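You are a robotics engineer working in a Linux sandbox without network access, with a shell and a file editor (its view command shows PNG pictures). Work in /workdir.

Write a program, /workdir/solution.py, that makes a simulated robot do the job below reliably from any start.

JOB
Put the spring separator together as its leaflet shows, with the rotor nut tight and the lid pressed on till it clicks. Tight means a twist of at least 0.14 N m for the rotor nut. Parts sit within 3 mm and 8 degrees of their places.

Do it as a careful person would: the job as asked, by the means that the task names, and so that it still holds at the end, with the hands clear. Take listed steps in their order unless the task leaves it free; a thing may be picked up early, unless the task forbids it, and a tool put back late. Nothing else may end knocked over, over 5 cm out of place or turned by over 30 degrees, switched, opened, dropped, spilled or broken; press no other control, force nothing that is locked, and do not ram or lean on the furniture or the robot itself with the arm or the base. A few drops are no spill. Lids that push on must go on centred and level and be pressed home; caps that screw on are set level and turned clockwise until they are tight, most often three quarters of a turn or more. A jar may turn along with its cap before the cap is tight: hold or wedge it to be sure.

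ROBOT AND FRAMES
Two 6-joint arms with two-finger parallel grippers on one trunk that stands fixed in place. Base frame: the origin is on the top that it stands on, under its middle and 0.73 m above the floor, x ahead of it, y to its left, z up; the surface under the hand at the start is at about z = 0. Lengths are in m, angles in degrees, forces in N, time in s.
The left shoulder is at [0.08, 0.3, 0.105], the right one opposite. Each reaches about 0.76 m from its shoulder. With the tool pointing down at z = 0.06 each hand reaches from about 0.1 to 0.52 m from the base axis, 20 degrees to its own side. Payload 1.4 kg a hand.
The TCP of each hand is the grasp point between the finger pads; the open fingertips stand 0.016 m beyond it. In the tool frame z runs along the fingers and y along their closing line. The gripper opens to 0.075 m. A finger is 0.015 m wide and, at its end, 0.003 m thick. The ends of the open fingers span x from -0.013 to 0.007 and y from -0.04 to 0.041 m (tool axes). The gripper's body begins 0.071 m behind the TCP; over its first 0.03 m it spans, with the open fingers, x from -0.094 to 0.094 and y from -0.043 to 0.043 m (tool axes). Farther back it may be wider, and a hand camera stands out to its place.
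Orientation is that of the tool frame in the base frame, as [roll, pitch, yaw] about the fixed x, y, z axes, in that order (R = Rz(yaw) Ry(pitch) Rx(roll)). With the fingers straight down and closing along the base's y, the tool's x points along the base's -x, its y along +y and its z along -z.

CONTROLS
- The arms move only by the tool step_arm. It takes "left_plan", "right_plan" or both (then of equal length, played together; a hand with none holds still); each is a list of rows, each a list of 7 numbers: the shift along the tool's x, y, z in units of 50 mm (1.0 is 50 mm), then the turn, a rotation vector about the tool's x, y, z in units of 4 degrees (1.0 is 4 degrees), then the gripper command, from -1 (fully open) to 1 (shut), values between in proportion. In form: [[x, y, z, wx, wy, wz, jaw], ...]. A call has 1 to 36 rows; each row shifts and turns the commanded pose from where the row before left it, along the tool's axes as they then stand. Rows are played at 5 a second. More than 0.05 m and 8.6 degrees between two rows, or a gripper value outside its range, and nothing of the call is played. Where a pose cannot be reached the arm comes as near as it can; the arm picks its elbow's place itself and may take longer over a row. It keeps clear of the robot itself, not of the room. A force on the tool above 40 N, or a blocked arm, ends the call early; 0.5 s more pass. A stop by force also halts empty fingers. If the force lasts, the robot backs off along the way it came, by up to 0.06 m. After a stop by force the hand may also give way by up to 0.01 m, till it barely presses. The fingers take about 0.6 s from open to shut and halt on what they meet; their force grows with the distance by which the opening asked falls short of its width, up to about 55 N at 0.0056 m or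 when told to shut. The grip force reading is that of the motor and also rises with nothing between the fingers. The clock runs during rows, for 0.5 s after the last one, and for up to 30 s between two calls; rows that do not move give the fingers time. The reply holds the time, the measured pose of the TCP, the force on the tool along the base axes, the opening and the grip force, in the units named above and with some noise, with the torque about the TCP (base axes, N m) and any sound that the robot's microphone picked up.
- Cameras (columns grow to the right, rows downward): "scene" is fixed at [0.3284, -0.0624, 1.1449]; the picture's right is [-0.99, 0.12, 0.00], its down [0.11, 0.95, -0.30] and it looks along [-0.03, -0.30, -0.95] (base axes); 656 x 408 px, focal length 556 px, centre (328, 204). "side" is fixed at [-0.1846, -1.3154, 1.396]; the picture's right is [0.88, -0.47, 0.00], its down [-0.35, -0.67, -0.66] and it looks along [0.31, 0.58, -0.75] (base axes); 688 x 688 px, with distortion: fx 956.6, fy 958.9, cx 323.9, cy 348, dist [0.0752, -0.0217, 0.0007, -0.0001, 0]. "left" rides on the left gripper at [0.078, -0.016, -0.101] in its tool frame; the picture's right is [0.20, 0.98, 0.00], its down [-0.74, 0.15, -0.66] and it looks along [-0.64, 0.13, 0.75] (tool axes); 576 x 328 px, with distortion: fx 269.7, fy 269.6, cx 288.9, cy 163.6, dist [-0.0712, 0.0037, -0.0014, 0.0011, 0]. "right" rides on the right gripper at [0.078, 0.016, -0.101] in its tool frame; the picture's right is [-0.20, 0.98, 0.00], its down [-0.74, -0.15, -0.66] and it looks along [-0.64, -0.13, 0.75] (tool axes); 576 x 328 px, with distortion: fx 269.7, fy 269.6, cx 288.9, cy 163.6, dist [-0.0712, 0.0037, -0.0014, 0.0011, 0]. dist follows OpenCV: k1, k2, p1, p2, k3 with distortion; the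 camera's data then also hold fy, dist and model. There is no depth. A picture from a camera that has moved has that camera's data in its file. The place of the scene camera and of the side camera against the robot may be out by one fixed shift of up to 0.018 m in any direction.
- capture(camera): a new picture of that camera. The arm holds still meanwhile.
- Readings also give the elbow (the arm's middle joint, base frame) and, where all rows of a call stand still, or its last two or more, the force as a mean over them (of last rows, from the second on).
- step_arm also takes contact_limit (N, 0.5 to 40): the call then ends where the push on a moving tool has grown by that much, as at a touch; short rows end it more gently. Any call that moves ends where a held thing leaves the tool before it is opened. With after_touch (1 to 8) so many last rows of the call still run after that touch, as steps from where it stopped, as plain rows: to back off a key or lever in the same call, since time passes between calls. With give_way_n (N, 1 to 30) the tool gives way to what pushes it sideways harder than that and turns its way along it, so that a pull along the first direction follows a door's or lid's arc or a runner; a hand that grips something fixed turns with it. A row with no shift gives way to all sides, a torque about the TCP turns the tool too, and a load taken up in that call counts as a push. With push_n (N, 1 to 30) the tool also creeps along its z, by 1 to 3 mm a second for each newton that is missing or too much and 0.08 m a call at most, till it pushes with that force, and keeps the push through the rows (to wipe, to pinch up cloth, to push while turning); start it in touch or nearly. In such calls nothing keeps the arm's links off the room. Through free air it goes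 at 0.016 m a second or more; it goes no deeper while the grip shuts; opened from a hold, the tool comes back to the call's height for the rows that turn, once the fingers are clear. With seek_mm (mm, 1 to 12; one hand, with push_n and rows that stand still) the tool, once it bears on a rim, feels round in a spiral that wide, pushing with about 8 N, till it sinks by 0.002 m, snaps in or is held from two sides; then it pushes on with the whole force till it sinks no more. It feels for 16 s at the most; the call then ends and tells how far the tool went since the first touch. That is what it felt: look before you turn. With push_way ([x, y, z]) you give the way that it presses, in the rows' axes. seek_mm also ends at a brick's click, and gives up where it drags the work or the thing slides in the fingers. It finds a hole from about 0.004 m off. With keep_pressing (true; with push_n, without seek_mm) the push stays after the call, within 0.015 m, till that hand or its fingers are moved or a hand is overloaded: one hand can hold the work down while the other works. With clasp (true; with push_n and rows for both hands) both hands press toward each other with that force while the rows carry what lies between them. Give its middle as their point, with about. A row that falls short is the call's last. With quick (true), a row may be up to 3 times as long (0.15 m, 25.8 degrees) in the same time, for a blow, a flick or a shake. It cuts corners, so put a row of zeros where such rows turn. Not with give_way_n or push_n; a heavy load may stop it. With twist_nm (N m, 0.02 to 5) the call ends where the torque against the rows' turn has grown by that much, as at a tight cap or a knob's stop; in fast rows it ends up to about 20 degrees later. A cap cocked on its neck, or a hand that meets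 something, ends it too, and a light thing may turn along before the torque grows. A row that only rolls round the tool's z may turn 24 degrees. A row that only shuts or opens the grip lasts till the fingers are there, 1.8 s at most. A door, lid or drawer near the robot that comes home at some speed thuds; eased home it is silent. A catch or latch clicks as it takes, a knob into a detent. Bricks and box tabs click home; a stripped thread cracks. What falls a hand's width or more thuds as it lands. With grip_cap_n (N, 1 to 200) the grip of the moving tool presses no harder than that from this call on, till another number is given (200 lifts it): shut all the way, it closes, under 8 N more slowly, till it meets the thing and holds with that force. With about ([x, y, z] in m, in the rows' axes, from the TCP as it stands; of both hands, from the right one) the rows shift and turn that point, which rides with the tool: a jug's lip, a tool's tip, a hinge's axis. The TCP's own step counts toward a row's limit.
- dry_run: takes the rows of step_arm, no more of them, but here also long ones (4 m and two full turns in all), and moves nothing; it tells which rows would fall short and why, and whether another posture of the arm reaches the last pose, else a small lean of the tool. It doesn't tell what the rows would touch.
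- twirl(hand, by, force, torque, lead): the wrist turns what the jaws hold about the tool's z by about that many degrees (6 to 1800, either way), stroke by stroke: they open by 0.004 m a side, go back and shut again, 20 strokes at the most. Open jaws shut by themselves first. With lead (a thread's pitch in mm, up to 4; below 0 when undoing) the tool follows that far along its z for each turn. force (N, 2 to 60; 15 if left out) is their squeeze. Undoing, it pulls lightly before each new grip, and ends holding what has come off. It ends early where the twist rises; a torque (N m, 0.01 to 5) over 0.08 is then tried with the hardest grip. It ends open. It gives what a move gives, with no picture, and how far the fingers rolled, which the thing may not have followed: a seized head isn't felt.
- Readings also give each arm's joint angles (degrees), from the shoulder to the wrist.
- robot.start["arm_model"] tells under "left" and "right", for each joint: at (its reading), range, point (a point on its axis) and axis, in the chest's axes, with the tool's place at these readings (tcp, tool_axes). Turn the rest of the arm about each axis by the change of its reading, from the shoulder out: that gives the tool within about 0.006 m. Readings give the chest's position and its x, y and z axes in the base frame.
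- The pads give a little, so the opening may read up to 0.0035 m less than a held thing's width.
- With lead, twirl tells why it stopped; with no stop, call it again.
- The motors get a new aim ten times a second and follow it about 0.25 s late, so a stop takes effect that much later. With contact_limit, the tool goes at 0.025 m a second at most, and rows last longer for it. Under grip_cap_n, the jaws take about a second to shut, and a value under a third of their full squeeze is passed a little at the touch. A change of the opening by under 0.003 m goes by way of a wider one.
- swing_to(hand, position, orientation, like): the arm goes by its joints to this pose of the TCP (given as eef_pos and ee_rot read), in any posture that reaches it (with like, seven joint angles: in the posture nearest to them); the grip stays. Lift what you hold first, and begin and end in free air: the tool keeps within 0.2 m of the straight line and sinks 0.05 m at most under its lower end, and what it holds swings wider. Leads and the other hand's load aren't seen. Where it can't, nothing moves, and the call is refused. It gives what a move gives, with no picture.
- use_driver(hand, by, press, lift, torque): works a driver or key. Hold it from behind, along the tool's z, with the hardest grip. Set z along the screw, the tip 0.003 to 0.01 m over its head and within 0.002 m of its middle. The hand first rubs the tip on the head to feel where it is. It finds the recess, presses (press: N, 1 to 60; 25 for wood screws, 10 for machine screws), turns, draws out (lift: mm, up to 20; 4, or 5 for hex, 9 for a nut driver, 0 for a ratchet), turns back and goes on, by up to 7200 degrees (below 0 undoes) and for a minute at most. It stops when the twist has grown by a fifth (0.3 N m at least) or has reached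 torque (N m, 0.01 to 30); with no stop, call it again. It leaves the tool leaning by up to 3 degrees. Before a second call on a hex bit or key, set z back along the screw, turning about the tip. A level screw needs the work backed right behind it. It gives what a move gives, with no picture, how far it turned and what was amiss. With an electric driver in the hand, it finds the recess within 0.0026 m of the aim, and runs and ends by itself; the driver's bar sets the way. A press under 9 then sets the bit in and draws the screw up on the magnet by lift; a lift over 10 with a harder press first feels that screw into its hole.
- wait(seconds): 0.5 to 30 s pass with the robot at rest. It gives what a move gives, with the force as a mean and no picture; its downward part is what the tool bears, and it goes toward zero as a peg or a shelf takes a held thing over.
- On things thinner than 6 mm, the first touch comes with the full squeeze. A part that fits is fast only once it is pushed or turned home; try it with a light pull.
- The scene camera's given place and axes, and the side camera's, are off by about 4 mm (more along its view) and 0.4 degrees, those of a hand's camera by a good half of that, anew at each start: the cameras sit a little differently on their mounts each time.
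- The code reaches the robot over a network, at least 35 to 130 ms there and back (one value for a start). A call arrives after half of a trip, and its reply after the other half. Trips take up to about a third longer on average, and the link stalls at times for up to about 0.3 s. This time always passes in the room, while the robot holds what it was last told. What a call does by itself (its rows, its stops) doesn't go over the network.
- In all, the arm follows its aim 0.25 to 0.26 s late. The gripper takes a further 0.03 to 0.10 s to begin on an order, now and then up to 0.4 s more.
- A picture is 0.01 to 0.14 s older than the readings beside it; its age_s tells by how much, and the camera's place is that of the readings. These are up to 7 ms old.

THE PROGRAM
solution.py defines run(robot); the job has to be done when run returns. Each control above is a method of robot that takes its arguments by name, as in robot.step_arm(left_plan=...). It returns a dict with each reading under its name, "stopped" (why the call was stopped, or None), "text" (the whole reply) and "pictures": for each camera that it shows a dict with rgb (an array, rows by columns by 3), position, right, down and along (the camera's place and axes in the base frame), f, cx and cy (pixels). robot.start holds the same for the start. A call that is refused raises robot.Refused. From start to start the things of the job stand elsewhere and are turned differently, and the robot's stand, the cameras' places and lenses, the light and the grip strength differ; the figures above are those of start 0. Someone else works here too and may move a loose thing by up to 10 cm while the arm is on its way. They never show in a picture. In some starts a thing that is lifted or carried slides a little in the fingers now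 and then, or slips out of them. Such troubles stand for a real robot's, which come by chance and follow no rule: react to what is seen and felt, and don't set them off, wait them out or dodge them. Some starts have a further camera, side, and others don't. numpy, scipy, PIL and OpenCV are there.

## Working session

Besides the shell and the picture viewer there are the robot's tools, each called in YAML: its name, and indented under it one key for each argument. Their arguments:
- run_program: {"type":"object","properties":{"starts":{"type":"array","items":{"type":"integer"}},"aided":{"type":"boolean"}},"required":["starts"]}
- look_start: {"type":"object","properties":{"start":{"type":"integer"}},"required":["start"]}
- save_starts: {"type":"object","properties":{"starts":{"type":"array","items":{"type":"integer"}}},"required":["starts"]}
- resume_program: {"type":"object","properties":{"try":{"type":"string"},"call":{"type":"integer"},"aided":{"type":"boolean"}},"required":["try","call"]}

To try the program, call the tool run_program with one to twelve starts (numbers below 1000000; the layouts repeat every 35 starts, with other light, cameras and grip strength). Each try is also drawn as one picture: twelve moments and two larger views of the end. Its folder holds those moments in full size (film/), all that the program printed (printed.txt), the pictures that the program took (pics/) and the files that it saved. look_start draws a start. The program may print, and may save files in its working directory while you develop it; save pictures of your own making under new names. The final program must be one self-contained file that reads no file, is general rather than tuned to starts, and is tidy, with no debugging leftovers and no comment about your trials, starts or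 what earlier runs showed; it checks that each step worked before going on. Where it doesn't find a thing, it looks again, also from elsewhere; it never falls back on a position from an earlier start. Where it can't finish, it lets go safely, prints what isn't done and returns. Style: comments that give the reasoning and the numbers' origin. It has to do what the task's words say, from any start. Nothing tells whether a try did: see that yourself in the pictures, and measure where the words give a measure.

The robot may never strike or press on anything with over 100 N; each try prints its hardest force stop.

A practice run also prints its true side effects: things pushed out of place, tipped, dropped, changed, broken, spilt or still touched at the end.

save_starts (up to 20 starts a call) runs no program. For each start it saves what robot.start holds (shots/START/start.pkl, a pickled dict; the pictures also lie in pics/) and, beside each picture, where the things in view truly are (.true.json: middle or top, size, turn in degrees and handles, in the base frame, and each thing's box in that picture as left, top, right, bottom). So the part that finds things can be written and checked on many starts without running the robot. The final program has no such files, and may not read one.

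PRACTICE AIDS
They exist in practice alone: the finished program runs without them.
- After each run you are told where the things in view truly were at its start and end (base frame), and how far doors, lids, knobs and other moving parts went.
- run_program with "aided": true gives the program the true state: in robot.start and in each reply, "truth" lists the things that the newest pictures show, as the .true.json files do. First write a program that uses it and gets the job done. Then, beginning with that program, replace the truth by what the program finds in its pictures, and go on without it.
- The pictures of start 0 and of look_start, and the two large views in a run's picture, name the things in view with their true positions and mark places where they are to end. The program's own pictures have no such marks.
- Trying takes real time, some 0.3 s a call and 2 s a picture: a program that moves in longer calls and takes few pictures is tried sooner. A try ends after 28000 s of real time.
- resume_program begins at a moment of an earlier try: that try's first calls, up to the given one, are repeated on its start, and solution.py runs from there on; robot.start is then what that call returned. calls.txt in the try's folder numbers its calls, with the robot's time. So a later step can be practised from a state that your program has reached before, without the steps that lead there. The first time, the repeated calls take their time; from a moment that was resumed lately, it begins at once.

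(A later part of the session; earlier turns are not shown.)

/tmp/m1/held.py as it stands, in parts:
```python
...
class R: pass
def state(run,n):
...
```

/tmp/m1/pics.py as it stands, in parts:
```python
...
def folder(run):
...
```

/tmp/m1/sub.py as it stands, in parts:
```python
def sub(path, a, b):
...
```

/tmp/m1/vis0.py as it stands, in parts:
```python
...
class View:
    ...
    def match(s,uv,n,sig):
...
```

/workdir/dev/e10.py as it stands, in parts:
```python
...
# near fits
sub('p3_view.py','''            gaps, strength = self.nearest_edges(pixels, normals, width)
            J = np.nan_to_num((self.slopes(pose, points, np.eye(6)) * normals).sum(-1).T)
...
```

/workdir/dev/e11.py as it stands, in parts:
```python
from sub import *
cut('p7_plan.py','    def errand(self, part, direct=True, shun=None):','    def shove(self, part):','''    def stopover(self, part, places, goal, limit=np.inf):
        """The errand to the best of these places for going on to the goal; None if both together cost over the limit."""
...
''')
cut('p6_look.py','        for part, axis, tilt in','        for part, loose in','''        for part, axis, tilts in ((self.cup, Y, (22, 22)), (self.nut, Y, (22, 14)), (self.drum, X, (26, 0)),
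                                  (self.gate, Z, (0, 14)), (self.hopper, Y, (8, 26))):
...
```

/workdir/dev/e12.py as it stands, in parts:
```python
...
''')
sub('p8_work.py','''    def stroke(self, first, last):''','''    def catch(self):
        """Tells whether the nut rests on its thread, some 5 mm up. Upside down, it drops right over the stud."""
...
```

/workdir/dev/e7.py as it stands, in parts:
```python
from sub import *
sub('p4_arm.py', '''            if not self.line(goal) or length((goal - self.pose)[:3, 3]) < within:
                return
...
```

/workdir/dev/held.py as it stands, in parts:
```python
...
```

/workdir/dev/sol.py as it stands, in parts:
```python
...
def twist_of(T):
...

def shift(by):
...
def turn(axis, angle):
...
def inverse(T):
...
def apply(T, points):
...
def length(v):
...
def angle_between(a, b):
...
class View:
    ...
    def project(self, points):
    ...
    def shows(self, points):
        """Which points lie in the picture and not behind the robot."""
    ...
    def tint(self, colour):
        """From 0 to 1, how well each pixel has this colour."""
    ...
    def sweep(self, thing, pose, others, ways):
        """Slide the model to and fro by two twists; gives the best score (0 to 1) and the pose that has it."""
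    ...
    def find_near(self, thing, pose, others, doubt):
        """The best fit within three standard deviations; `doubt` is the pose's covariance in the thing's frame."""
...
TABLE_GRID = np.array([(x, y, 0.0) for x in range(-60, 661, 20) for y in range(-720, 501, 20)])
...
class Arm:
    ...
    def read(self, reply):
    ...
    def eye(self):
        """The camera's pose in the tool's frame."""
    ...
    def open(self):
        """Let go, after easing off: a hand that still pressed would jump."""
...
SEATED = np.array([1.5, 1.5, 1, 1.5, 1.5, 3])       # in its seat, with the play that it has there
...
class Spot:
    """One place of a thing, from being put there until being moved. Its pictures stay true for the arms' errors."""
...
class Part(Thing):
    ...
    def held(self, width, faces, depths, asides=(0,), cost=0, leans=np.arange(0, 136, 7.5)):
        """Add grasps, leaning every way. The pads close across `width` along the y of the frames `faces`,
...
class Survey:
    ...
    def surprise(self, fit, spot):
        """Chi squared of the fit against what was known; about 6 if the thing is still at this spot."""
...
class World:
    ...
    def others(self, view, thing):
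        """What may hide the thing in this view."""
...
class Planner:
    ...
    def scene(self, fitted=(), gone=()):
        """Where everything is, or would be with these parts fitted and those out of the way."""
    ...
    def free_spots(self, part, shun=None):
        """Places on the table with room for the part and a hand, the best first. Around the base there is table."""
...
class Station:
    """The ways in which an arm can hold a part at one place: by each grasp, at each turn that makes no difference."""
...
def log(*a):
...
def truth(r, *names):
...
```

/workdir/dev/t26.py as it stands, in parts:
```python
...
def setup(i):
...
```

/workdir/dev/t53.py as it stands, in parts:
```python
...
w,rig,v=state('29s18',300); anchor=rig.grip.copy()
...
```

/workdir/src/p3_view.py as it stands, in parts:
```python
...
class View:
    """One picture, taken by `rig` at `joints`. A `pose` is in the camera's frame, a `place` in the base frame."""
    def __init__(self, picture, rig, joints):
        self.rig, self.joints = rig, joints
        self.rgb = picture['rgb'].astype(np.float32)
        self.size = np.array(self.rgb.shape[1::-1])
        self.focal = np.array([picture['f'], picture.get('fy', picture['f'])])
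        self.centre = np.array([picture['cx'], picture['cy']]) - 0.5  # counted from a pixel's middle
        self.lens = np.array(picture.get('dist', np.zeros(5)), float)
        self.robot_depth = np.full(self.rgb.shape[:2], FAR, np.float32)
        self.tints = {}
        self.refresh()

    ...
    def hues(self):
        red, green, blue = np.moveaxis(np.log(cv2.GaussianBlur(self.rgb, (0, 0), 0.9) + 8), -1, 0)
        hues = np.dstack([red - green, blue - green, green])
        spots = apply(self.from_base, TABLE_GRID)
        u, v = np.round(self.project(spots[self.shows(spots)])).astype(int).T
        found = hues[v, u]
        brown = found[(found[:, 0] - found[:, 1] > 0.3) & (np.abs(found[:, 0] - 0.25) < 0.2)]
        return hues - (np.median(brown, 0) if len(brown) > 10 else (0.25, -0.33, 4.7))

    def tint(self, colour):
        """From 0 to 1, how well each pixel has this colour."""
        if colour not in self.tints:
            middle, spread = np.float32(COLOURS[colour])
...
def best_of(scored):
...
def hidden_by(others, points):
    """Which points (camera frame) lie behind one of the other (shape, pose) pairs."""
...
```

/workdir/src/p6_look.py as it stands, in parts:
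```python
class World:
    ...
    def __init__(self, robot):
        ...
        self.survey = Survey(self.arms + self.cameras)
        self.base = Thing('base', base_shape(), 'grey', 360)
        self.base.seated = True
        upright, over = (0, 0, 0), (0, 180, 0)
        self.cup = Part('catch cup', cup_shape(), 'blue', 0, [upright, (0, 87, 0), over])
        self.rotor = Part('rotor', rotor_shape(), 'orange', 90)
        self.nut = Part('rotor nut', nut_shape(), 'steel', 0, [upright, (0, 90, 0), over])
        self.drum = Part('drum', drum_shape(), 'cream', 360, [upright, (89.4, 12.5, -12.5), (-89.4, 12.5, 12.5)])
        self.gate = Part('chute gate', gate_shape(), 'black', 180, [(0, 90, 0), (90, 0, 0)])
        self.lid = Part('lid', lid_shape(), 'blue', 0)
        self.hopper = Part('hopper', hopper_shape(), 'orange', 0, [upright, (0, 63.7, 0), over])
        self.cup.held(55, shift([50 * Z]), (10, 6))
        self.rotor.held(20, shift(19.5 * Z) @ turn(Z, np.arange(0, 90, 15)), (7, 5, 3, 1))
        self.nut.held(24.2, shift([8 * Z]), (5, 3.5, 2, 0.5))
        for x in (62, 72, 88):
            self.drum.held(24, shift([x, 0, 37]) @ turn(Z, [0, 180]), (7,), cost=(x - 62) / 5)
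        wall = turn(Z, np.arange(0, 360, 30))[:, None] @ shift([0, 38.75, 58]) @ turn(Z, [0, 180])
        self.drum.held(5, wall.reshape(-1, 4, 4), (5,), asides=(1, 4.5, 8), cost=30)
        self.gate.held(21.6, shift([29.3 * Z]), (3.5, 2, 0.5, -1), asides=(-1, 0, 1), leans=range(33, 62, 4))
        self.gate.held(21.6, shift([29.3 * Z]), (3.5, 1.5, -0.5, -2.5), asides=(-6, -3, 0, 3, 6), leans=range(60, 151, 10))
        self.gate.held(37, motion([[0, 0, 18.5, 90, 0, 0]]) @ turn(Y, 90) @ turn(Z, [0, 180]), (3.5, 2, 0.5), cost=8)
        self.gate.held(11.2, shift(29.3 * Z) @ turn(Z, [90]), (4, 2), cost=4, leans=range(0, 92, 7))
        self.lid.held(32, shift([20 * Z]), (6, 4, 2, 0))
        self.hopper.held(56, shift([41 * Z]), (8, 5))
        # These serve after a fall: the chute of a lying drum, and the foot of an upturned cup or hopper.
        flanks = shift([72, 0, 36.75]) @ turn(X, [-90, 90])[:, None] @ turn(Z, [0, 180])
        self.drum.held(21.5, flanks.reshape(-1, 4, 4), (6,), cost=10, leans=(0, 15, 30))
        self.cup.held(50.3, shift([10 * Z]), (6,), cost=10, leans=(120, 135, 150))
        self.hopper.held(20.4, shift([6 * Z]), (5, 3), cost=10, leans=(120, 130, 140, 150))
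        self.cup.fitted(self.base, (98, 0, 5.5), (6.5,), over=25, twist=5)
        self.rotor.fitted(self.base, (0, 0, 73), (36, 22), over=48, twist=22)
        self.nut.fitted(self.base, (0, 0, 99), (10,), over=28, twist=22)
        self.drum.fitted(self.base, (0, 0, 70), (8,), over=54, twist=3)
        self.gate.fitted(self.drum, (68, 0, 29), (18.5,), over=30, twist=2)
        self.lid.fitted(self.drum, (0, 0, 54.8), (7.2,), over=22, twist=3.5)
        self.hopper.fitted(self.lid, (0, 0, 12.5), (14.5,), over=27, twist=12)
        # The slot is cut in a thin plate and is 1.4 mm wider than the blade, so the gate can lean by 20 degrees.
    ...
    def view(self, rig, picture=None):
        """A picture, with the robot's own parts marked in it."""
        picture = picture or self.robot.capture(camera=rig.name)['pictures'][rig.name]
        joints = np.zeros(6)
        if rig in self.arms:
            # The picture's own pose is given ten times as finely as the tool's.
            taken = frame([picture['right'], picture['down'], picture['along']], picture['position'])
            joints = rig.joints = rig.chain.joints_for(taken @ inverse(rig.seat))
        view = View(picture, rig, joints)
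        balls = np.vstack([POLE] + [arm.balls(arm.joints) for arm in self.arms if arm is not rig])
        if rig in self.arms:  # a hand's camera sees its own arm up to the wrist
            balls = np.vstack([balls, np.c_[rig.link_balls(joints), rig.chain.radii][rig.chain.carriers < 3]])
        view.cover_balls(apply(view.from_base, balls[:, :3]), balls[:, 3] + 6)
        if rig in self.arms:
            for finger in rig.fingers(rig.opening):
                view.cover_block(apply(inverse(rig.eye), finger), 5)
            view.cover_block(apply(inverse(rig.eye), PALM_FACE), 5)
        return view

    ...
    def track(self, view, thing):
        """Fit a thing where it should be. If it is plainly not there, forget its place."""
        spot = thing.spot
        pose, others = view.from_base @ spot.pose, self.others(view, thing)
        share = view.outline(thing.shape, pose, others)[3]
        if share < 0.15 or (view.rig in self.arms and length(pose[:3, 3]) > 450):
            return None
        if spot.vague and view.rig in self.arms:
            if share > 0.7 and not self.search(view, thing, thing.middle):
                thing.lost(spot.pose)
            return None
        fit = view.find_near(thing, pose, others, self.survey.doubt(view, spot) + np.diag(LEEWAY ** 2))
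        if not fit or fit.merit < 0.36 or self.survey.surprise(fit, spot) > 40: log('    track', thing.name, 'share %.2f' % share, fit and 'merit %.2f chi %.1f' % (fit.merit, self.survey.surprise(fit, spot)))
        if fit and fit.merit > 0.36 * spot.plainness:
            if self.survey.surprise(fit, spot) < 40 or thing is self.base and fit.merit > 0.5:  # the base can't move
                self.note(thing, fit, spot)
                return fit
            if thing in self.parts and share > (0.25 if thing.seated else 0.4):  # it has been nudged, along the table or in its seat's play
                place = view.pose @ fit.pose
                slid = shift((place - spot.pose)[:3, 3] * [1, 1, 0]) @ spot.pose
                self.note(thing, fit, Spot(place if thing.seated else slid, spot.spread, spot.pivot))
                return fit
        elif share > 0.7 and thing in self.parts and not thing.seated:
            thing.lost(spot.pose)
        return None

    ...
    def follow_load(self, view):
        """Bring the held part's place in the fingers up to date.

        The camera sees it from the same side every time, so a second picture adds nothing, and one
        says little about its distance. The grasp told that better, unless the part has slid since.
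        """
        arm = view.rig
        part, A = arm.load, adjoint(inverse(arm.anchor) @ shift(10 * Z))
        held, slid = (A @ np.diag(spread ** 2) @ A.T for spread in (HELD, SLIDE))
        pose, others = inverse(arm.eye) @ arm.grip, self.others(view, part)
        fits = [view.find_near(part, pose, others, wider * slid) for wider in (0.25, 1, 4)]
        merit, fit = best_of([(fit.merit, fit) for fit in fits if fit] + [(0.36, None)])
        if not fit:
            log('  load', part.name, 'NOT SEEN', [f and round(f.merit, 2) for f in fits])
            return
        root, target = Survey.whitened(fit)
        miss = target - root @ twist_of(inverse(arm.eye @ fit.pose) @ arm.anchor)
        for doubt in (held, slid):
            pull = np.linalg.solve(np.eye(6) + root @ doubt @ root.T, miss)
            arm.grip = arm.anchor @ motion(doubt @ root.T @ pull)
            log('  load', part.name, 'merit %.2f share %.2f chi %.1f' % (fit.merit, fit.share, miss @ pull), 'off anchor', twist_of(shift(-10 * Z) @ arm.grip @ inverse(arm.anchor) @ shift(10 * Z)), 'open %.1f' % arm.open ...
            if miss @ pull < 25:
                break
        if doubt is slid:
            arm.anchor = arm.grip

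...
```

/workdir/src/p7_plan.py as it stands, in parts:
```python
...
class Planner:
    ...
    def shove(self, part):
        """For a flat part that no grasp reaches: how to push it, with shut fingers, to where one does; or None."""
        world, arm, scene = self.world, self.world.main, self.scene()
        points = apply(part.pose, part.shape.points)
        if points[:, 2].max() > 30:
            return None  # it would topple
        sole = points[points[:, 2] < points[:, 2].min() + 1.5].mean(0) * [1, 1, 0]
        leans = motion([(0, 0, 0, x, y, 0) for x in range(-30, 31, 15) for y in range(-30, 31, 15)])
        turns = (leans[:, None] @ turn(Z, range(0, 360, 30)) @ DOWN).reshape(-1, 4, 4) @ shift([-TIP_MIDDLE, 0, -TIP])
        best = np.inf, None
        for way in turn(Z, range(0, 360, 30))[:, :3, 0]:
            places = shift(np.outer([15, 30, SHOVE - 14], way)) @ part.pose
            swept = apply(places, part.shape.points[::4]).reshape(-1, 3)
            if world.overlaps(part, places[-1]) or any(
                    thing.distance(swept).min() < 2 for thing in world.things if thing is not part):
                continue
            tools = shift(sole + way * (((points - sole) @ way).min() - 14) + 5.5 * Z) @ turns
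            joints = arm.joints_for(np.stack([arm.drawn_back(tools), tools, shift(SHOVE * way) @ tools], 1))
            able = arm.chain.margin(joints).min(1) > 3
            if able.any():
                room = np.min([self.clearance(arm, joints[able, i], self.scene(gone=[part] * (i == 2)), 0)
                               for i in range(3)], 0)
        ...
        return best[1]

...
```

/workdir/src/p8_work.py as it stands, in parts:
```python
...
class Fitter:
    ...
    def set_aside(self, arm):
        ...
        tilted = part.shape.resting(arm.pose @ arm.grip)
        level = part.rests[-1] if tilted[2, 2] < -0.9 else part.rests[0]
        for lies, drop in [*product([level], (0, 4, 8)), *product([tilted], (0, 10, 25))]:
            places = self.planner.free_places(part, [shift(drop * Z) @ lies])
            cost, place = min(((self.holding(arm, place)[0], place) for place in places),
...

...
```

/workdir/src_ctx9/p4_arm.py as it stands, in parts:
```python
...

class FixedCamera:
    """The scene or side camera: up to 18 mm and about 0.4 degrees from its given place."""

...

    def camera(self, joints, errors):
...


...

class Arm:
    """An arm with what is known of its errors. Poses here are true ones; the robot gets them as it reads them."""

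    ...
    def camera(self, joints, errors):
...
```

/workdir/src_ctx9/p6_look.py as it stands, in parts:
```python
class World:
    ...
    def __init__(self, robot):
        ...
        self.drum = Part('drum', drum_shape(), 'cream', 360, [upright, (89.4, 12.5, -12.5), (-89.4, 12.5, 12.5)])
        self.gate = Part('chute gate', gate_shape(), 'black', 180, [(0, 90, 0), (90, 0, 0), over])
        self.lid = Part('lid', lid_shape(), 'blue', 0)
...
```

View /tmp/a.png

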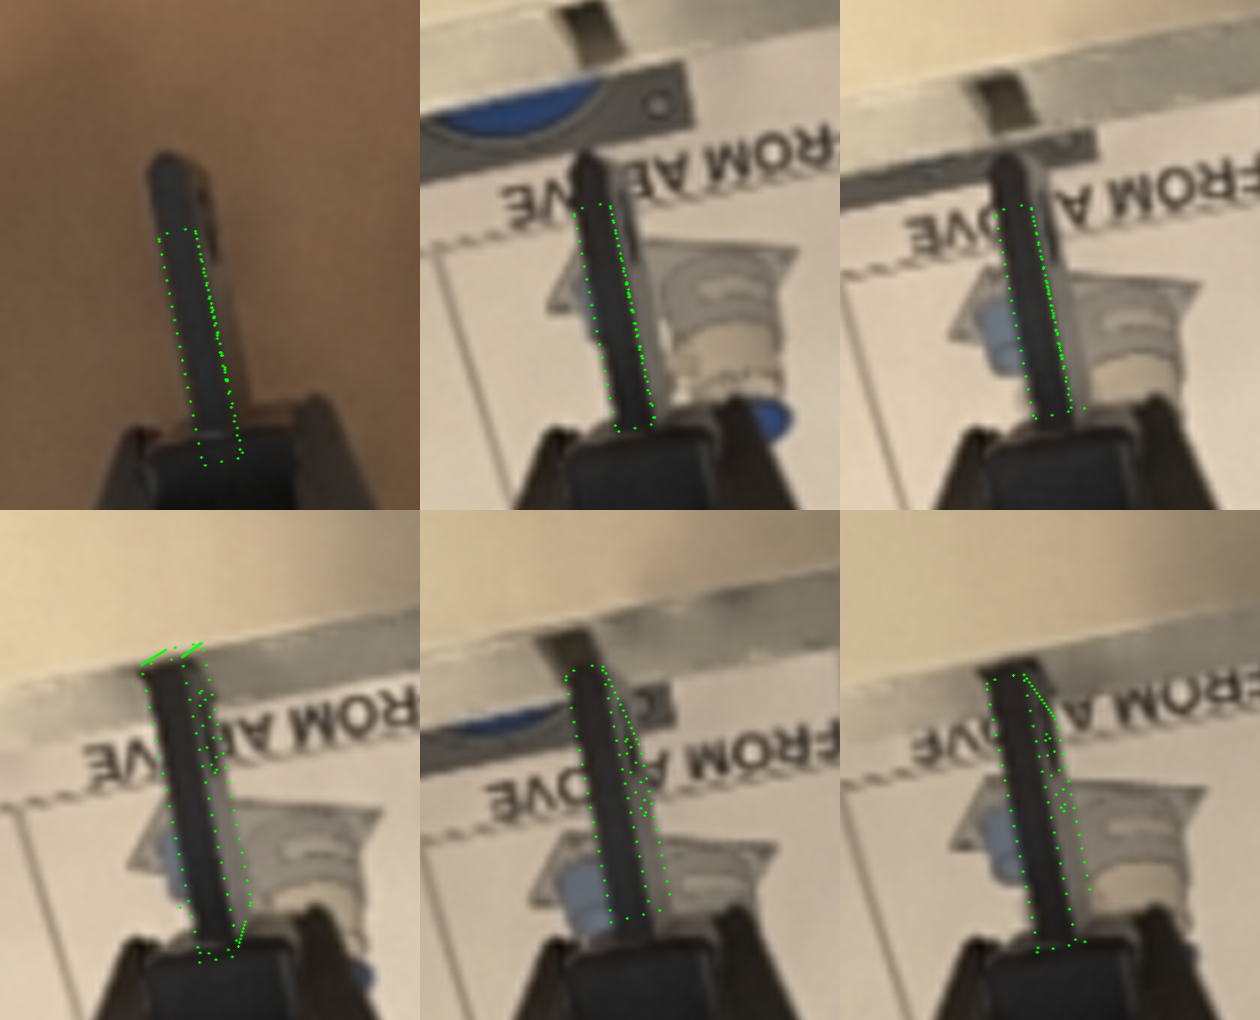

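```bash
cd /workdir/dev; export OMP_NUM_THREADS=1 OPENBLAS_NUM_THREADS=1; cat slides.py | head -30; python3 - <<'E'
import glob,re
for f in sorted(glob.glob('/workdir/runs/02[3-9]*/log.txt')):
    L=open(f).read().split('\n')
    for i,(a,b) in enumerate(zip(L,L[1:])):
        if a.startswith('  load') and b.startswith('  load') and 'chi' in b:
            n=[l for l in L[:i] if re.match(r'\[\d+\]',l)][-1]
            print(f.split('/')[3],n,a.split('off')[0][7:],'|',b.split('share')[1][5:])
E
```

```text
# slides.py 'glob': true pose of the load against the program's anchor, per look
from util import *
import glob,sol; sol.VERBOSE=False
class R: pass
for f in sorted(glob.glob('/workdir/runs/%s'%sys.argv[1])):
    try: s,c=pickle.load(open(f+'/rec.pkl','rb')); S=pickle.load(open(f+'/states.pkl','rb'))
    except Exception as e: continue
    rest=[t for x in [s]+[y[2] for y in c if isinstance(y[2],dict)] for t in x.get("truth",[]) if t["name"]=="gate rest"][:1]
    if not rest: continue
    R.start=s; w=World(R); ev=[w.base,w.rest]+w.leaflets+w.parts; line=[]; last=None
    for n in sorted(S)+[None]:
        cur=None
        if n:
          for k,(q,o,l,g) in enumerate(S[n]['arms']):
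            if l and n<=len(c) and isinstance(c[n-1][2],dict):
                t=[t for t in c[n-1][2].get('truth',[]) if t['name']==NAMES[ev[l].name]]
                cur=ev[l].name
                if t:
                    T=w.arms[k].tool(q,S[n]['errors'][k]); t=t[0]
                    if cur!=last and line: print(f[-10:],last,' '.join(line)); line=[]
                    if not line: g0=g
                    gauge=(S[n]["poses"][0][0][:3,3]-true_place({t["name"]:t for t in rest},"base")[:3,3]); mid=T[:3,:3].T@(1000*np.array(t["centre"])+gauge-apply(T@g0,ev[l].shape.middle[None])[0])
                    tilt=lambda g: angle_between((T@g)[:3,2],Z)
                    if len(line)<5: line.append('[%d %d %d|%d/%.0f]'%(*mid.round(),t['tilt'],tilt(g0)))
        if cur!=last and line and not cur: print(f[-10:],last,' '.join(line)); line=[]
        last=cur
023_start8 [458] hopper merit 0.62 share 0.72 chi 25.1  |  chi 2.8 off anchor [-3.18  0.08  0.79 -0.24  0.53  0.19] open 53.6
024_start42 [778] chute gate merit 0.47 share 0.36 chi 26.2  |  chi 3.6 off anchor [ 0.86 -0.46  1.55  0.23  7.6   1.28] open 20.9
024_start42 [791] chute gate merit 0.49 share 0.11 chi 40.2  |  chi 5.7 off anchor [  0.2    0.01  -0.15  -0.03 -11.47   0.23] open 20.9
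024_start42 [800] chute gate merit 0.44 share 0.24 chi 42.1  |  chi 6.0 off anchor [ 0.92 -0.1   0.39  0.05 11.62  0.43] open 20.9
024_start42 [804] chute gate merit 0.46 share 0.25 chi 29.3  |  chi 5.0 off anchor [ 0.74  0.07 -3.38  0.28 -7.64 -0.2 ] open 20.9
024_start53 [232] catch cup merit 0.60 share 0.64 chi 53.2  |  chi 3.5 off anchor [-0.42 -0.45 -5.1  -0.04  0.8   0.33] open 52.5
024_start53 [643] catch cup merit 0.61 share 0.63 chi 96.5  |  chi 6.1 off anchor [-0.68 -0.52 -6.79 -0.05  0.58  0.31] open 52.3
024_start53 [1031] catch cup merit 0.60 share 0.65 chi 67.0  |  chi 3.8 off anchor [-2.02 -0.44 -4.53  0.02  0.97  0.23] open 52.6
024_start53 [1087] catch cup merit 0.65 share 0.63 chi 30.7  |  chi 2.9 off anchor [ 1.04 -0.09 -2.35  0.36  6.52  0.1 ] open 52.5
024_start64 [259] drum merit 0.46 share 0.44 chi 26.0  |  chi 1.9 off anchor [ 2.01 -0.21  1.95 -0.71  1.25 -1.04] open 23.7
024_start64 [391] chute gate merit 0.82 share 0.28 chi 27.7  |  chi 6.8 off anchor [ 3.73  0.   -1.08  0.01  0.29 -0.39] open 21.1
024_start64 [683] chute gate merit 0.71 share 0.33 chi 25.0  |  chi 4.9 off anchor [ 0.89 -0.06 -2.21 -0.24  7.39  0.38] open 20.8
024_start64 [840] chute gate merit 0.68 share 0.41 chi 26.1  |  chi 6.1 off anchor [ 1.69 -0.81 -0.85  0.07  7.49  0.39] open 20.8
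024_start64 [928] chute gate merit 0.61 share 0.37 chi 26.0  |  chi 6.2 off anchor [ 1.96 -0.63 -1.04 -0.26  7.22  0.81] open 20.8
026_start46 [259] drum merit 0.50 share 0.31 chi 30.0  |  chi 3.5 off anchor [-3.2  -0.54  0.02 -0.4  -0.26 -0.79] open 23.4
026_start53 [113] rotor nut merit 0.49 share 0.48 chi 30.8  |  chi 4.1 off anchor [ 0.67 -0.61  4.15 -0.4  -1.15  0.58] open 23.0
026_start64 [283] lid merit 0.66 share 0.74 chi 39.4  |  chi 2.6 off anchor [ 2.42 -0.35  2.6   0.05 -0.35  0.27] open 30.7
029_start16 [301] drum merit 0.62 share 0.80 chi 32.0  |  chi 3.7 off anchor [ 2.65  0.1   1.16  1.76 -1.03  2.7 ] open 2.2
029_start18 [32] chute gate merit 0.59 share 0.71 chi 28.6  |  chi 5.9 off anchor [-1.86  1.27 -2.03 -0.37  1.03 -0.49] open 36.3
029_start18 [271] drum merit 0.43 share 0.40 chi 31.4  |  chi 2.1 off anchor [-1.81  0.04 -3.06 -0.32 -0.45  1.03] open 23.6
029_start18 [300] chute gate merit 0.62 share 0.48 chi 55.6  |  chi 13.8 off anchor [-4.26 -0.05  1.27  0.44 -9.48  0.01] open 10.9
```

```bash
cd /workdir/dev; export OMP_NUM_THREADS=1 OPENBLAS_NUM_THREADS=1; cat > t54.py <<'E'
from held import *
import re
for run in sys.argv[1:]:
    L=open(folder(run)+'/log.txt').read().split('\n')
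    level=None; n=None
    for l in L:
        if re.match(r'\[\d+\]',l): n=int(l[1:-1])
        if l.startswith('ERRAND'): level=None
        if l.startswith('   slot'):
            w,arm,v=state(run,n); d=w.drum
            if level is None: level=d.pose
            pose=v.from_base@level
            fit=v.find_near(d,pose,w.others(v,d),np.diag(np.array([1.1,1.1,1.1,1.6,1.6,1.6])**2))
            t=v.truth.get('separator drum')
            print(run,n,l[3:12],fit and ('%.2f share %.2f'%(fit.merit,fit.share),twist_of(inverse(pose)@fit.pose), 'slot dz %.1f'%(apply(inverse(pose)@fit.pose,np.array([[68,0,47.5]]))[0,2]-47.5)),t and (t['tilt'],t['centre']))
E
python3 t54.py 29s18 27s53
```

```text
29s18 312 slot 1.0  ('0.25 share 0.80', array([ 0.24, -0.35,  0.42, -0.08, -0.03,  0.32]), 'slot dz 0.5') (0, [0.348, -0.313, 0.101])
29s18 324 slot 1.0  ('0.39 share 0.81', array([ 1.23, -0.78, -0.06, -0.27,  0.14,  0.83]), 'slot dz -0.2') (0, [0.348, -0.313, 0.101])
29s18 326 slot 2.5  ('0.43 share 0.80', array([ 0.73, -0.97,  1.65, -1.21,  2.53,  0.92]), 'slot dz -1.4') (3, [0.349, -0.315, 0.102])
29s18 336 slot 1.0  ('0.40 share 0.80', array([ 0.72, -0.77, -0.01, -0.05, -0.05,  0.2 ]), 'slot dz 0.0') (0, [0.348, -0.313, 0.101])
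29s18 338 slot 2.5  ('0.41 share 0.80', array([ 0.75, -1.04, -0.07, -0.13, -0.01,  0.38]), 'slot dz -0.1') (0, [0.348, -0.313, 0.101])
29s18 340 slot 4.0  ('0.42 share 0.80', array([-0.31, -0.64, -0.22, -0.11, -0.09,  0.08]), 'slot dz -0.1') (0, [0.348, -0.313, 0.101])
29s18 342 slot 5.5  ('0.42 share 0.80', array([ 0.15, -0.94,  0.88, -0.3 ,  1.73,  0.35]), 'slot dz -1.2') (2, [0.348, -0.314, 0.101])
29s18 351 slot 1.0  ('0.28 share 0.80', array([ 0.33, -0.63,  0.19, -0.16, -0.01, -1.48]), 'slot dz 0.2') (0, [0.347, -0.313, 0.101])
29s18 359 slot 1.0  ('0.39 share 0.80', array([ 0.41, -0.56, -0.17, -0.13, -0.01, -1.35]), 'slot dz -0.2') (0, [0.347, -0.313, 0.101])
29s18 361 slot 2.5  ('0.26 share 0.81', array([-0.13, -0.96,  0.92, -0.16,  1.32, -1.26]), 'slot dz -0.7') (1, [0.347, -0.314, 0.101])
29s18 373 slot 1.0  ('0.25 share 0.81', array([ 0.6 , -0.63, -0.14, -0.2 ,  0.  , -1.57]), 'slot dz -0.1') (0, [0.347, -0.313, 0.101])
29s18 382 slot 1.0  ('0.40 share 0.80', array([ 0.36, -0.76,  0.06, -0.13,  0.03, -1.36]), 'slot dz 0.0') (0, [0.347, -0.313, 0.101])
29s18 384 slot 2.5  ('0.25 share 0.81', array([-0.57, -0.7 , -0.04, -0.15,  0.18, -1.31]), 'slot dz -0.3') (0, [0.347, -0.313, 0.101])
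27s53 351 slot 1.0  ('0.28 share 0.46', array([ 0.3 , -0.54, -0.03,  0.12, -0.09, -2.1 ]), 'slot dz 0.1') (0, [0.348, -0.313, 0.101])
27s53 359 slot 1.0  ('0.32 share 0.47', array([ 0.01, -0.86,  0.03, -0.06, -0.05,  0.18]), 'slot dz 0.1') (0, [0.347, -0.313, 0.101])
27s53 367 slot 1.0  ('0.28 share 0.45', array([-0.5 ,  0.4 ,  0.95,  0.52,  0.34, -2.79]), 'slot dz 0.5') (0, [0.347, -0.313, 0.101])
27s53 376 slot 1.0  ('0.31 share 0.48', array([-0.23, -0.93, -0.11,  0.18,  0.12, -2.04]), 'slot dz -0.3') (0, [0.348, -0.313, 0.101])
27s53 385 slot 1.0  ('0.29 share 0.44', array([ 0.08, -0.77, -0.15, -0.  , -0.14, -3.57]), 'slot dz 0.0') (0, [0.347, -0.313, 0.101])
27s53 393 slot 1.0  ('0.29 share 0.46', array([ 0.09, -1.2 , -0.07, -0.  ,  0.06, -2.88]), 'slot dz -0.1') (0, [0.347, -0.313, 0.101])
27s53 402 slot 1.0  ('0.28 share 0.47', array([-0.13,  0.67,  0.98,  0.53,  0.47, -3.45]), 'slot dz 0.4') (0, [0.347, -0.314, 0.101])
```

```bash
cd /workdir/dev; export OMP_NUM_THREADS=1 OPENBLAS_NUM_THREADS=1; cat > t55.py <<'E'
from held import *
run=sys.argv[1]
for n in map(int,sys.argv[2:]):
    w,arm,v=state(run,n); d=w.drum
    red, green, blue = np.moveaxis(np.log(cv2.GaussianBlur(v.rgb, (0, 0), 0.9) + 8), -1, 0)
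    hues = np.dstack([red - green, blue - green, green])
    spots = apply(v.from_base, TABLE_GRID)
    u, vv = np.round(v.project(spots[v.shows(spots)])).astype(int).T
    found = hues[vv, u]
    brown = found[(found[:, 0] - found[:, 1] > 0.3) & (np.abs(found[:, 0] - 0.25) < 0.2)]
    out=''
    if d.spot:
        pose=v.from_base@d.pose; fit=v.find_near(d,pose,w.others(v,d),np.diag(np.array([1.1,1.1,1.1,1.6,1.6,1.6])**2))
        if fit:
            c=v.project(apply(fit.pose,np.array([[70,-12,36.],[70,12,36],[70,0,47.5],[0,40,30],[0,-40,30]]))); c=np.nan_to_num(c).astype(int).clip(0,[575,327])
            out=('%.2f'%fit.merit,'%.2f'%v.sweep(d,fit.pose,w.others(v,d),np.eye(6)[:2]*0.01)[0],v.tint('cream')[c[:,1],c[:,0]])
    print(n,len(found),len(brown),np.median(brown,0) if len(brown) else None,out)
E
python3 t55.py 29s18 10 12 14 257 266 271 273 276 293 295 300 302 305 312 324 326 351 359 361 373
```

```text
10 583 225 [ 0.18 -0.25  4.57] ('0.33', '0.63', array([0.63, 0.05, 0.94, 0.04, 0.07], dtype=float32))
12 358 142 [ 0.24 -0.27  4.72] ('0.58', '0.74', array([0.  , 0.  , 0.  , 0.33, 0.  ], dtype=float32))
14 349 147 [ 0.24 -0.3   4.5 ] ('0.42', '0.60', array([0.  , 0.  , 0.  , 0.87, 0.  ], dtype=float32))
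257 353 229 [ 0.18 -0.24  4.57] ('0.00', '0.03', array([0., 0., 0., 0., 0.], dtype=float32))
266 507 271 [ 0.16 -0.22  4.53] ('0.65', '0.76', array([1.  , 0.21, 0.82, 0.01, 0.13], dtype=float32))
271 492 247 [ 0.16 -0.2   4.65] 
273 562 278 [ 0.21 -0.21  4.8 ] 
276 536 248 [ 0.21 -0.21  4.85] 
293 543 278 [ 0.21 -0.22  4.84] ('0.59', '0.70', array([1.  , 0.93, 0.03, 0.02, 0.  ], dtype=float32))
295 184 133 [ 0.24 -0.27  4.64] 
300 177 121 [ 0.24 -0.27  4.64] 
302 250 89 [ 0.15 -0.21  4.95] ('0.30', '0.37', array([0.01, 0.01, 0.03, 0.06, 0.01], dtype=float32))
305 277 111 [ 0.15 -0.21  4.93] ('0.25', '0.33', array([0.02, 0.01, 0.05, 0.06, 0.01], dtype=float32))
312 286 109 [ 0.18 -0.22  4.9 ] ('0.25', '0.34', array([0.05, 0.04, 0.02, 0.22, 0.04], dtype=float32))
324 280 101 [ 0.25 -0.29  4.95] ('0.39', '0.53', array([0.98, 0.98, 0.74, 1.  , 0.97], dtype=float32))
326 267 83 [ 0.25 -0.3   4.89] ('0.43', '0.54', array([0.99, 0.99, 0.82, 1.  , 0.98], dtype=float32))
351 277 104 [ 0.21 -0.21  4.92] ('0.28', '0.33', array([0.06, 0.05, 0.04, 0.34, 0.06], dtype=float32))
359 279 104 [ 0.25 -0.29  4.91] ('0.41', '0.53', array([0.95, 0.93, 0.09, 1.  , 0.96], dtype=float32))
361 293 115 [ 0.15 -0.21  4.94] ('0.26', '0.33', array([0.01, 0.01, 0.01, 0.04, 0.01], dtype=float32))
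373 306 125 [ 0.15 -0.21  4.96] ('0.25', '0.31', array([0.01, 0.01, 0.01, 0.04, 0.01], dtype=float32))
```

```bash
cd /workdir/dev; export OMP_NUM_THREADS=1 OPENBLAS_NUM_THREADS=1; cp -r ../src ../src_ctx10; cat > e13.py <<'E'
from sub import *
sub('p3_view.py','''        spots = apply(self.from_base, TABLE_GRID)
        u, v = np.round(self.project(spots[self.shows(spots)])).astype(int).T
        found = hues[v, u]
        brown = found[(found[:, 0] - found[:, 1] > 0.3) & (np.abs(found[:, 0] - 0.25) < 0.2)]
        return hues - (np.median(brown, 0) if len(brown) > 10 else (0.25, -0.33, 4.7))
''','''        spots = apply(self.from_base, TABLE_GRID)
        spots = spots[self.shows(spots)]
        u, v = np.round(self.project(spots[~hidden_by(self.solids, spots)])).astype(int).T
        found = hues[v, u]
        brown = found[(found[:, 0] - found[:, 1] > 0.3) & (np.abs(found[:, 0] - 0.25) < 0.2)]
        if len(brown) > 10:
            self.rig.table_hue = np.median(brown, 0)
        return hues - self.rig.table_hue
''')
sub('p3_view.py','''        self.tints = {}
''','''        self.solids = []  # the shapes and poses of the things known, which hide the table
        self.tints = {}
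''')
sub('p4_arm.py','''class FixedCamera:
''','''class Rig:
    """What carries a camera."""
    table_hue = np.array([0.25, -0.33, 4.7])  # the table's colour when it last saw enough of it


class FixedCamera(Rig):
''')
sub('p4_arm.py','class Arm:','class Arm(Rig):')
sub('p6_look.py','''        view = View(picture, rig, joints)
''','''        view = View(picture, rig, joints)
        view.solids = self.others(view, None)
''')
sub('p6_look.py','''        merit, fit = best_of([(fit.merit, fit) for fit in fits if fit] + [(0.36, None)])
''','''        # A wide search may lay all edges of a thin part on one strong line, so a far fit has to be the better by far.
        offs = [(twist_of(inverse(pose) @ fit.pose), fit) for fit in fits if fit and fit.merit > 0.36]
        fit = best_of([(fit.merit - 0.007 * off @ inverse(slid) @ off, fit) for off, fit in offs] + [(0.25, None)])[1]
''')
sub('p6_look.py','''            if self.survey.surprise(fit, spot) < 40 or thing is self.base and fit.merit > 0.5:  # the base can't move
''','''            close = thing in self.parts and not thing.seated and share > 0.7 and length(pose[:3, 3]) < 190
            limit = 15 if close else 40  # a close look soon overrules the earlier ones
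            if self.survey.surprise(fit, spot) < limit or thing is self.base and fit.merit > 0.5:  # the base can't move
''')
sub('p6_look.py',"'black', 180, [(0, 90, 0), (90, 0, 0)])","'black', 180, [(0, 90, 0), (90, 0, 0), over])")
sub('p6_look.py','''        # These serve after a fall: the chute of a lying drum, and the foot of an upturned cup or hopper.
''','''        # These serve after a fall: the chute of a lying drum, and the foot of an upturned cup, gate or hopper.
''')
sub('p6_look.py','''        self.hopper.held(20.4,''','''        self.gate.held(16.6, shift([14 * Z]), (2.5, 1), cost=10, leans=(110, 120, 130, 140))
        self.hopper.held(20.4,''')
sub('p8_work.py','''        level = part.rests[-1] if tilted[2, 2] < -0.9 else part.rests[0]
        for lies, drop in [*product([level], (0, 4, 8)), *product([tilted], (0, 10, 25))]:
''','''        for lies, drop in [*product(part.rests, (0, 4, 8)), *product([tilted], (0, 10, 25))]:
''')
E
python3 e13.py; ./build.sh; python3 t55.py 29s18 302 305 312 324 351 361 373; cat t47.py; timeout 500 python3 t47.py 0 gate:2
```

```text
302 250 89 [ 0.15 -0.21  4.95] ('0.50', '0.63', array([1.  , 1.  , 1.  , 0.99, 1.  ], dtype=float32))
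305 277 111 [ 0.15 -0.21  4.93] ('0.47', '0.59', array([1.  , 1.  , 0.99, 1.  , 1.  ], dtype=float32))
312 286 109 [ 0.18 -0.22  4.9 ] ('0.43', '0.56', array([1. , 1. , 0.1, 1. , 1. ], dtype=float32))
324 280 101 [ 0.25 -0.29  4.95] ('0.41', '0.54', array([1.  , 1.  , 0.89, 1.  , 1.  ], dtype=float32))
351 277 104 [ 0.21 -0.21  4.92] ('0.45', '0.54', array([1.  , 0.99, 0.11, 1.  , 1.  ], dtype=float32))
361 293 115 [ 0.15 -0.21  4.94] ('0.43', '0.56', array([0.99, 1.  , 0.13, 1.  , 1.  ], dtype=float32))
373 306 125 [ 0.15 -0.21  4.96] ('0.43', '0.55', array([0.99, 0.99, 0.04, 1.  , 1.  ], dtype=float32))
# toppled parts: can the planner right them?
from t26 import *
rng=np.random.default_rng(int(sys.argv[1]))
for name,k in [a.split(':') for a in sys.argv[2:]]:
  out=[]; t0=time.time()
  for i in rng.choice(35,8,replace=False):
    f,w,P=setup(int(i)); p=getattr(w,name); idx=w.parts.index(p)
    for q in w.parts[:idx]: q.spot=Spot(q.place,SEATED); q.seated=True
    for _ in range(50):
        place=shift(p.middle*[1,1,0]+np.r_[rng.normal(0,30,2),0])@turn(Z,rng.uniform(0,360))@p.rests[int(k)]
        pts=apply(place,p.shape.points)
        if not w.overlaps(p,place) and all(t.distance(pts).min()>1 for t in w.things if t is not p): break
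    p.spot=Spot(place,STANDING); seq=''
    for step in range(6):
        sol.LOG.clear()
        try: m=P.next_move(p)
        except Setback: seq+='X(%d,%d)'%tuple(place[:2,3]); break
        c=[l.split()[-1] for l in sol.LOG if l.startswith('errand')]
        if isinstance(m,Shove): m.part.spot=Spot(shift(0.8*m.by)@m.part.pose,STANDING); seq+='!'; continue
        seq+=('L' if m.arm.name=='left' else '')+('' if m.part is p else m.part.name[:3])+('S' if m.stop is None else '>'+c[-1])
        if m.stop is None: break
        m.part.spot=Spot(m.stop,STANDING)
    out.append('%d:%s'%(i,seq))
  print(name,k,'%.0fs'%(time.time()-t0),' '.join(out),flush=True)
gate 2 194s 23:X(195,79) 2:X(438,-339) 0:X(429,-350) 15:X(221,-217) 9:X(430,5) 8:X(408,-254) 1:X(379,-369) 18:hop>26X(417,-325)
```

```bash
cd /workdir/dev; export OMP_NUM_THREADS=1 OPENBLAS_NUM_THREADS=1; cat > t56.py <<'E'
from t26 import *
f,w,P=setup(2); g=w.gate; arm=w.main
for q in w.parts[:4]: q.spot=Spot(q.place,SEATED); q.seated=True
spot=P.free_spots(g)[0]; print(spot)
gr=[x for x in g.grasps if x.width==16.6]; print(len(gr),[x.pose[:3,2].round(2) for x in gr])
for k in range(3):
  best=np.full(len(g.grasps),np.inf)
  for yaw in range(0,360,30):
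    place=shift(spot)@turn(Z,yaw)@g.rests[k]
    st=Station(P,arm,g,P.scene(),place,leave=k<2)
    best=np.minimum(best,st.least)
  print(k,[(x.width,int(round(angle_between(x.pose[:3,2],-Z))),int(b)) for x,b in zip(g.grasps,best) if b<np.inf and (k==2 or x.width==16.6)])
E
python3 t56.py
```

```text
[220.   0.   0.]
8 [array([0.64, 0.  , 0.77]), array([0.64, 0.  , 0.77]), array([0.77, 0.  , 0.64]), array([-0.94,  0.  ,  0.34]), array([-0.87,  0.  ,  0.5 ]), array([-0.77,  0.  ,  0.64]), array([-0.64,  0.  ,  0.77]), array([-0.64,  0.  ,  0.77])]
0 [(16.6, 110, 7), (16.6, 120, 8)]
1 []
2 [(21.6, 150, 7), (21.6, 150, 7), (21.6, 150, 7), (21.6, 150, 7), (21.6, 150, 7), (21.6, 150, 7), (21.6, 150, 7), (21.6, 150, 7), (21.6, 150, 7), (21.6, 150, 7), (21.6, 150, 7), (21.6, 150, 7), (21.6, 150, 7), (21.6, 150, 7), (21.6, 150, 7), (21.6, 150, 7), (21.6, 150, 7), (21.6, 130, 10), (21.6, 130, 10), (21.6, 130, 10), (21.6, 130, 10), (21.6, 130, 10), (21.6, 130, 10), (21.6, 130, 10), (21.6, 130, 10), (21.6, 130, 10), (21.6, 140, 9), (21.6, 140, 9), (21.6, 140, 9), (21.6, 140, 9), (21.6, 140, 9), (21.6, 140, 9), (21.6, 140, 9), (21.6, 140, 9), (21.6, 140, 9), (21.6, 140, 9), (21.6, 140, 9), (21.6, 140, 9), (21.6, 140, 9), (21.6, 140, 9), (21.6, 140, 9), (21.6, 150, 8), (21.6, 150, 8), (21.6, 150, 8), (21.6, 150, 8), (21.6, 150, 8), (21.6, 150, 8), (21.6, 150, 8), (21.6, 150, 8), (21.6, 150, 8), (21.6, 150, 8), (21.6, 150, 8), (21.6, 150, 8), (21.6, 150, 8), (21.6, 150, 8), (21.6, 150, 8), (21.6, 150, 8), (21.6, 150, 8), (16.6, 140, 8), (16.6, 140, 8), (16.6, 130, 10), (16.6, 140, 9), (16.6, 140, 9)]
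```

```bash
cd /workdir/dev; export OMP_NUM_THREADS=1 OPENBLAS_NUM_THREADS=1; cat > e14.py <<'E'
from sub import *
sub('p6_look.py','an upturned cup, gate or hopper','an upturned cup or hopper')
sub('p6_look.py','''        self.gate.held(16.6, shift([14 * Z]), (2.5, 1), cost=10, leans=(110, 120, 130, 140))
''','')
sub('p7_plan.py','''        if points[:, 2].max() > 30:
            return None  # it would topple
''','''        tall = points[:, 2].max() > 30
        if tall and part is not world.gate:
            return None  # it would topple; only a gate that stands on its head is meant to
''')
sub('p7_plan.py','''- 14) + 5.5 * Z) @ turns''','''- 14) + (28 if tall else 5.5) * Z) @ turns''')
E
python3 e14.py; ./build.sh; timeout 100 python3 t47.py 0 gate:2; cat runmock.sh; cat lay.py | head -30; python3 lay.py
```

```text
#!/bin/bash
export OMP_NUM_THREADS=1 OPENBLAS_NUM_THREADS=1; cd /workdir/dev
echo "$@" | tr ' ' '\n' | xargs -P 2 -I{} sh -c 'timeout 400 python3 mock.py {} > /tmp/mock_{}.txt 2>&1'
for i in "$@"; do grep -v "is put together" /tmp/mock_$i.txt | uniq -c | sed 's/^ *1 //; s/tighten //; s/0000*[0-9]*//g' | cut -c1-170; done
import json,glob,numpy as np
def things(i):
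    out={}
    for c in ('scene','side','left','right'):
        try: t=json.load(open(f'/workdir/shots/{i}/pics/000_{c}.true.json'))['things']
        except Exception: continue
        seen={}
        for x in t:
            k=x['name']; seen[k]=seen.get(k,0)+1
            out[k+('' if seen[k]==1 else '2')]=x
    return out
if __name__=='__main__':
    for i in range(35):
        t=things(i); r=t['gate rest']['centre']
        s=f"{i:2d} M({r[0]+.11:.3f},{r[1]+.07:.3f}) "
        for k,a in (('catch cup','cup'),('orange rotor','rot'),('rotor nut','nut'),('separator drum','dr'),('chute gate','g'),('drum lid','lid'),('feed hopper','hop')):
            c=t[k]['centre']; s+=f"{a}({c[0]*100:.0f},{c[1]*100:.0f}"+(f",{t[k]['yaw']:.0f}" if a in('dr','g') else '')+") "
        for k in t:
            if 'leaflet' in k: c=t[k]['centre']; s+=f"{k[0]}L({c[0]*100:.0f},{c[1]*100:.0f},{t[k]['yaw']:.0f}) "
        print(s)
 0 M(0.348,-0.382) cup(35,-26) rot(22,-22) nut(16,-42) dr(46,-16,78) g(44,-36,-162) lid(19,-57) hop(40,-59) hL(63,19,-90) 
 1 M(0.348,-0.082) cup(16,-16) rot(26,6) nut(43,-11) dr(47,8,-83) g(37,-34,25) lid(23,-31) hop(26,-3) sL(63,-12,-90) hL(63,49,-90) 
 2 M(0.348,-0.082) cup(43,-16) rot(22,4) nut(25,-27) dr(36,10,101) g(44,-27,-15) lid(34,-31) hop(12,-13) sL(63,-12,-90) hL(63,49,-90) 
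 3 M(0.298,-0.032) cup(38,2) rot(10,7) nut(34,17) dr(42,18,-91) g(13,-14,-16) lid(24,-21) hop(40,-10) sL(58,-7,-90) hL(58,54,-90) 
 4 M(0.348,-0.082) cup(48,-32) rot(17,-2) nut(18,-11) dr(34,9,57) g(15,-22,-51) lid(25,-36) hop(36,-32) sL(63,-12,-90) hL(63,49,-90) 
 5 M(0.298,-0.032) cup(40,-13) rot(26,6) nut(38,1) dr(41,14,-96) g(44,-6,-18) lid(31,-28) hop(43,-28) sL(58,-8,-91) hL(58,54,-90) 
 6 M(0.348,-0.082) cup(45,-20) rot(22,1) nut(24,11) dr(37,10,13) g(14,-20,32) lid(28,-32) hop(47,-32) sL(63,-12,-91) hL(63,49,-90) 
 7 M(0.348,-0.382) cup(43,-31) rot(20,-17) nut(47,-11) dr(38,-18,85) g(29,-26,55) lid(35,-60) hop(14,-54) hL(63,19,-90) sL(62,-46,-92) 
 8 M(0.298,-0.032) cup(38,-11) rot(19,13) nut(22,3) dr(39,12,-117) g(43,-23,89) lid(26,-26) hop(7,-13) sL(58,-7,-90) hL(58,54,-90) 
 9 M(0.298,-0.032) cup(32,-25) rot(18,18) nut(36,15) dr(39,6,-1) g(42,-2,-150) lid(18,-20) hop(12,4) sL(58,-7,-90) hL(58,54,-90) 
10 M(0.298,-0.032) cup(20,1) rot(21,19) nut(21,9) dr(39,11,54) g(39,-1,53) lid(20,-23) hop(32,-28) sL(58,-8,-89) hL(58,54,-90) 
11 M(0.298,-0.082) cup(31,-34) rot(23,10) nut(2,-16) dr(38,-1,-79) g(24,-12,0) lid(10,-14) hop(31,-23) sL(58,-12,-90) hL(58,49,-90) 
12 M(0.298,-0.032) cup(38,-6) rot(26,12) nut(26,4) dr(41,7,-93) g(12,-10,-176) lid(15,1) hop(4,-14) sL(58,-7,-91) hL(58,54,-90) 
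13 M(0.348,-0.082) cup(28,2) rot(45,-10) nut(26,11) dr(42,1,-176) g(40,-33,18) lid(29,-30) hop(13,-9) sL(63,-14,-90) hL(63,49,-90) 
14 M(0.298,-0.032) cup(48,20) rot(7,-11) nut(22,-17) dr(38,1,-94) g(15,10,167) lid(24,-26) hop(38,-27) sL(56,-10,-91) hL(58,54,-90) 
15 M(0.348,-0.082) cup(46,-12) rot(28,7) nut(59,13) dr(41,11,110) g(22,-26,48) lid(12,-14) hop(43,-28) sL(63,-12,-90) hL(63,49,-90) 
16 M(0.348,-0.032) cup(45,-4) rot(15,16) nut(22,2) dr(40,21,-178) g(43,-21,-60) lid(33,-22) hop(45,-13) hL(63,54,-90) sL(63,-2,-89) 
17 M(0.298,-0.032) cup(20,0) rot(17,14) nut(43,-3) dr(37,17,-153) g(31,-23,-124) lid(42,-25) hop(18,-18) sL(58,-7,-90) hL(58,54,-90) 
18 M(0.348,-0.282) cup(44,-30) rot(19,-19) nut(22,-30) dr(36,-14,103) g(36,-38,-12) lid(18,-46) hop(43,-45) sL(62,-31,-89) hL(63,29,-90) 
19 M(0.348,-0.132) cup(26,-35) rot(45,5) nut(16,-32) dr(41,-6,-175) g(28,-10,0) lid(19,-6) hop(44,-30) hL(63,44,-90) sL(62,-10,-86) 
20 M(0.348,-0.182) cup(45,-35) rot(47,-16) nut(14,-38) dr(32,-9,-130) g(17,-22,84) lid(24,-35) hop(35,-33) sL(63,-22,-90) hL(63,39,-90) 
21 M(0.348,-0.032) cup(43,-8) rot(21,15) nut(27,0) dr(39,11,-2) g(24,-23,-90) lid(42,-32) hop(31,-24) sL(63,-7,-89) hL(63,54,-90) 
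22 M(0.298,-0.132) cup(38,-14) rot(26,12) nut(18,-14) dr(39,-2,92) g(38,-32,108) lid(5,-12) hop(19,-36) sL(58,-17,-91) hL(58,44,-90) 
23 M(0.348,-0.082) cup(30,7) rot(23,-6) nut(42,-7) dr(47,7,-94) g(22,12,-81) lid(17,-25) hop(48,-31) sL(63,-12,-90) hL(63,49,-90) 
24 M(0.348,-0.132) cup(46,-38) rot(31,8) nut(12,-24) dr(44,2,2) g(48,-26,-163) lid(26,-32) hop(40,-28) sL(63,-17,-90) hL(63,44,-90) 
25 M(0.348,-0.182) cup(30,0) rot(18,-13) nut(34,-11) dr(46,-5,-86) g(40,8,-149) lid(18,-38) hop(43,-47) hL(63,39,-90) 
26 M(0.348,-0.082) cup(46,-12) rot(27,11) nut(31,-0) dr(46,2,-83) g(10,-8,-140) lid(37,-28) hop(48,-26) sL(63,-12,-90) hL(63,49,-90) 
27 M(0.348,-0.032) cup(44,-25) rot(31,8) nut(23,5) dr(45,2,-93) g(21,-4,-156) lid(28,-24) hop(42,-12) sL(63,-7,-90) hL(63,54,-90) 
28 M(0.298,-0.032) cup(38,-12) rot(6,-13) nut(21,-19) dr(35,9,4) g(6,10,174) lid(32,-21) hop(38,-1) sL(57,-5,-87) hL(58,54,-90) 
29 M(0.348,-0.182) cup(25,-14) rot(22,-5) nut(17,-19) dr(45,-14,-86) g(14,-32,81) lid(18,-44) hop(42,-49) hL(63,39,-90) 
30 M(0.348,-0.082) cup(45,-23) rot(21,4) nut(38,-31) dr(39,11,-133) g(17,-21,-158) lid(28,-34) hop(33,-23) hL(63,49,-90) sL(63,-10,-91) 
31 M(0.298,-0.032) cup(39,-4) rot(18,14) nut(31,10) dr(34,21,-175) g(14,-11,96) lid(20,0) hop(41,-21) hL(58,54,-90) sL(58,-2,-91) 
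32 M(0.348,-0.032) cup(45,-6) rot(20,7) nut(29,-31) dr(44,11,-97) g(27,-21,-138) lid(38,-26) hop(10,-12) sL(62,-5,-88) hL(63,54,-90) 
33 M(0.348,-0.182) cup(43,-31) rot(44,-17) nut(27,-30) dr(36,-2,-128) g(34,-42,-118) lid(22,-39) hop(46,-42) hL(63,39,-90) 
34 M(0.298,-0.032) cup(38,-28) rot(7,-16) nut(19,-4) dr(36,10,105) g(23,8,-24) lid(25,-24) hop(36,-18) sL(58,-11,-91) hL(58,54,-90) 
```

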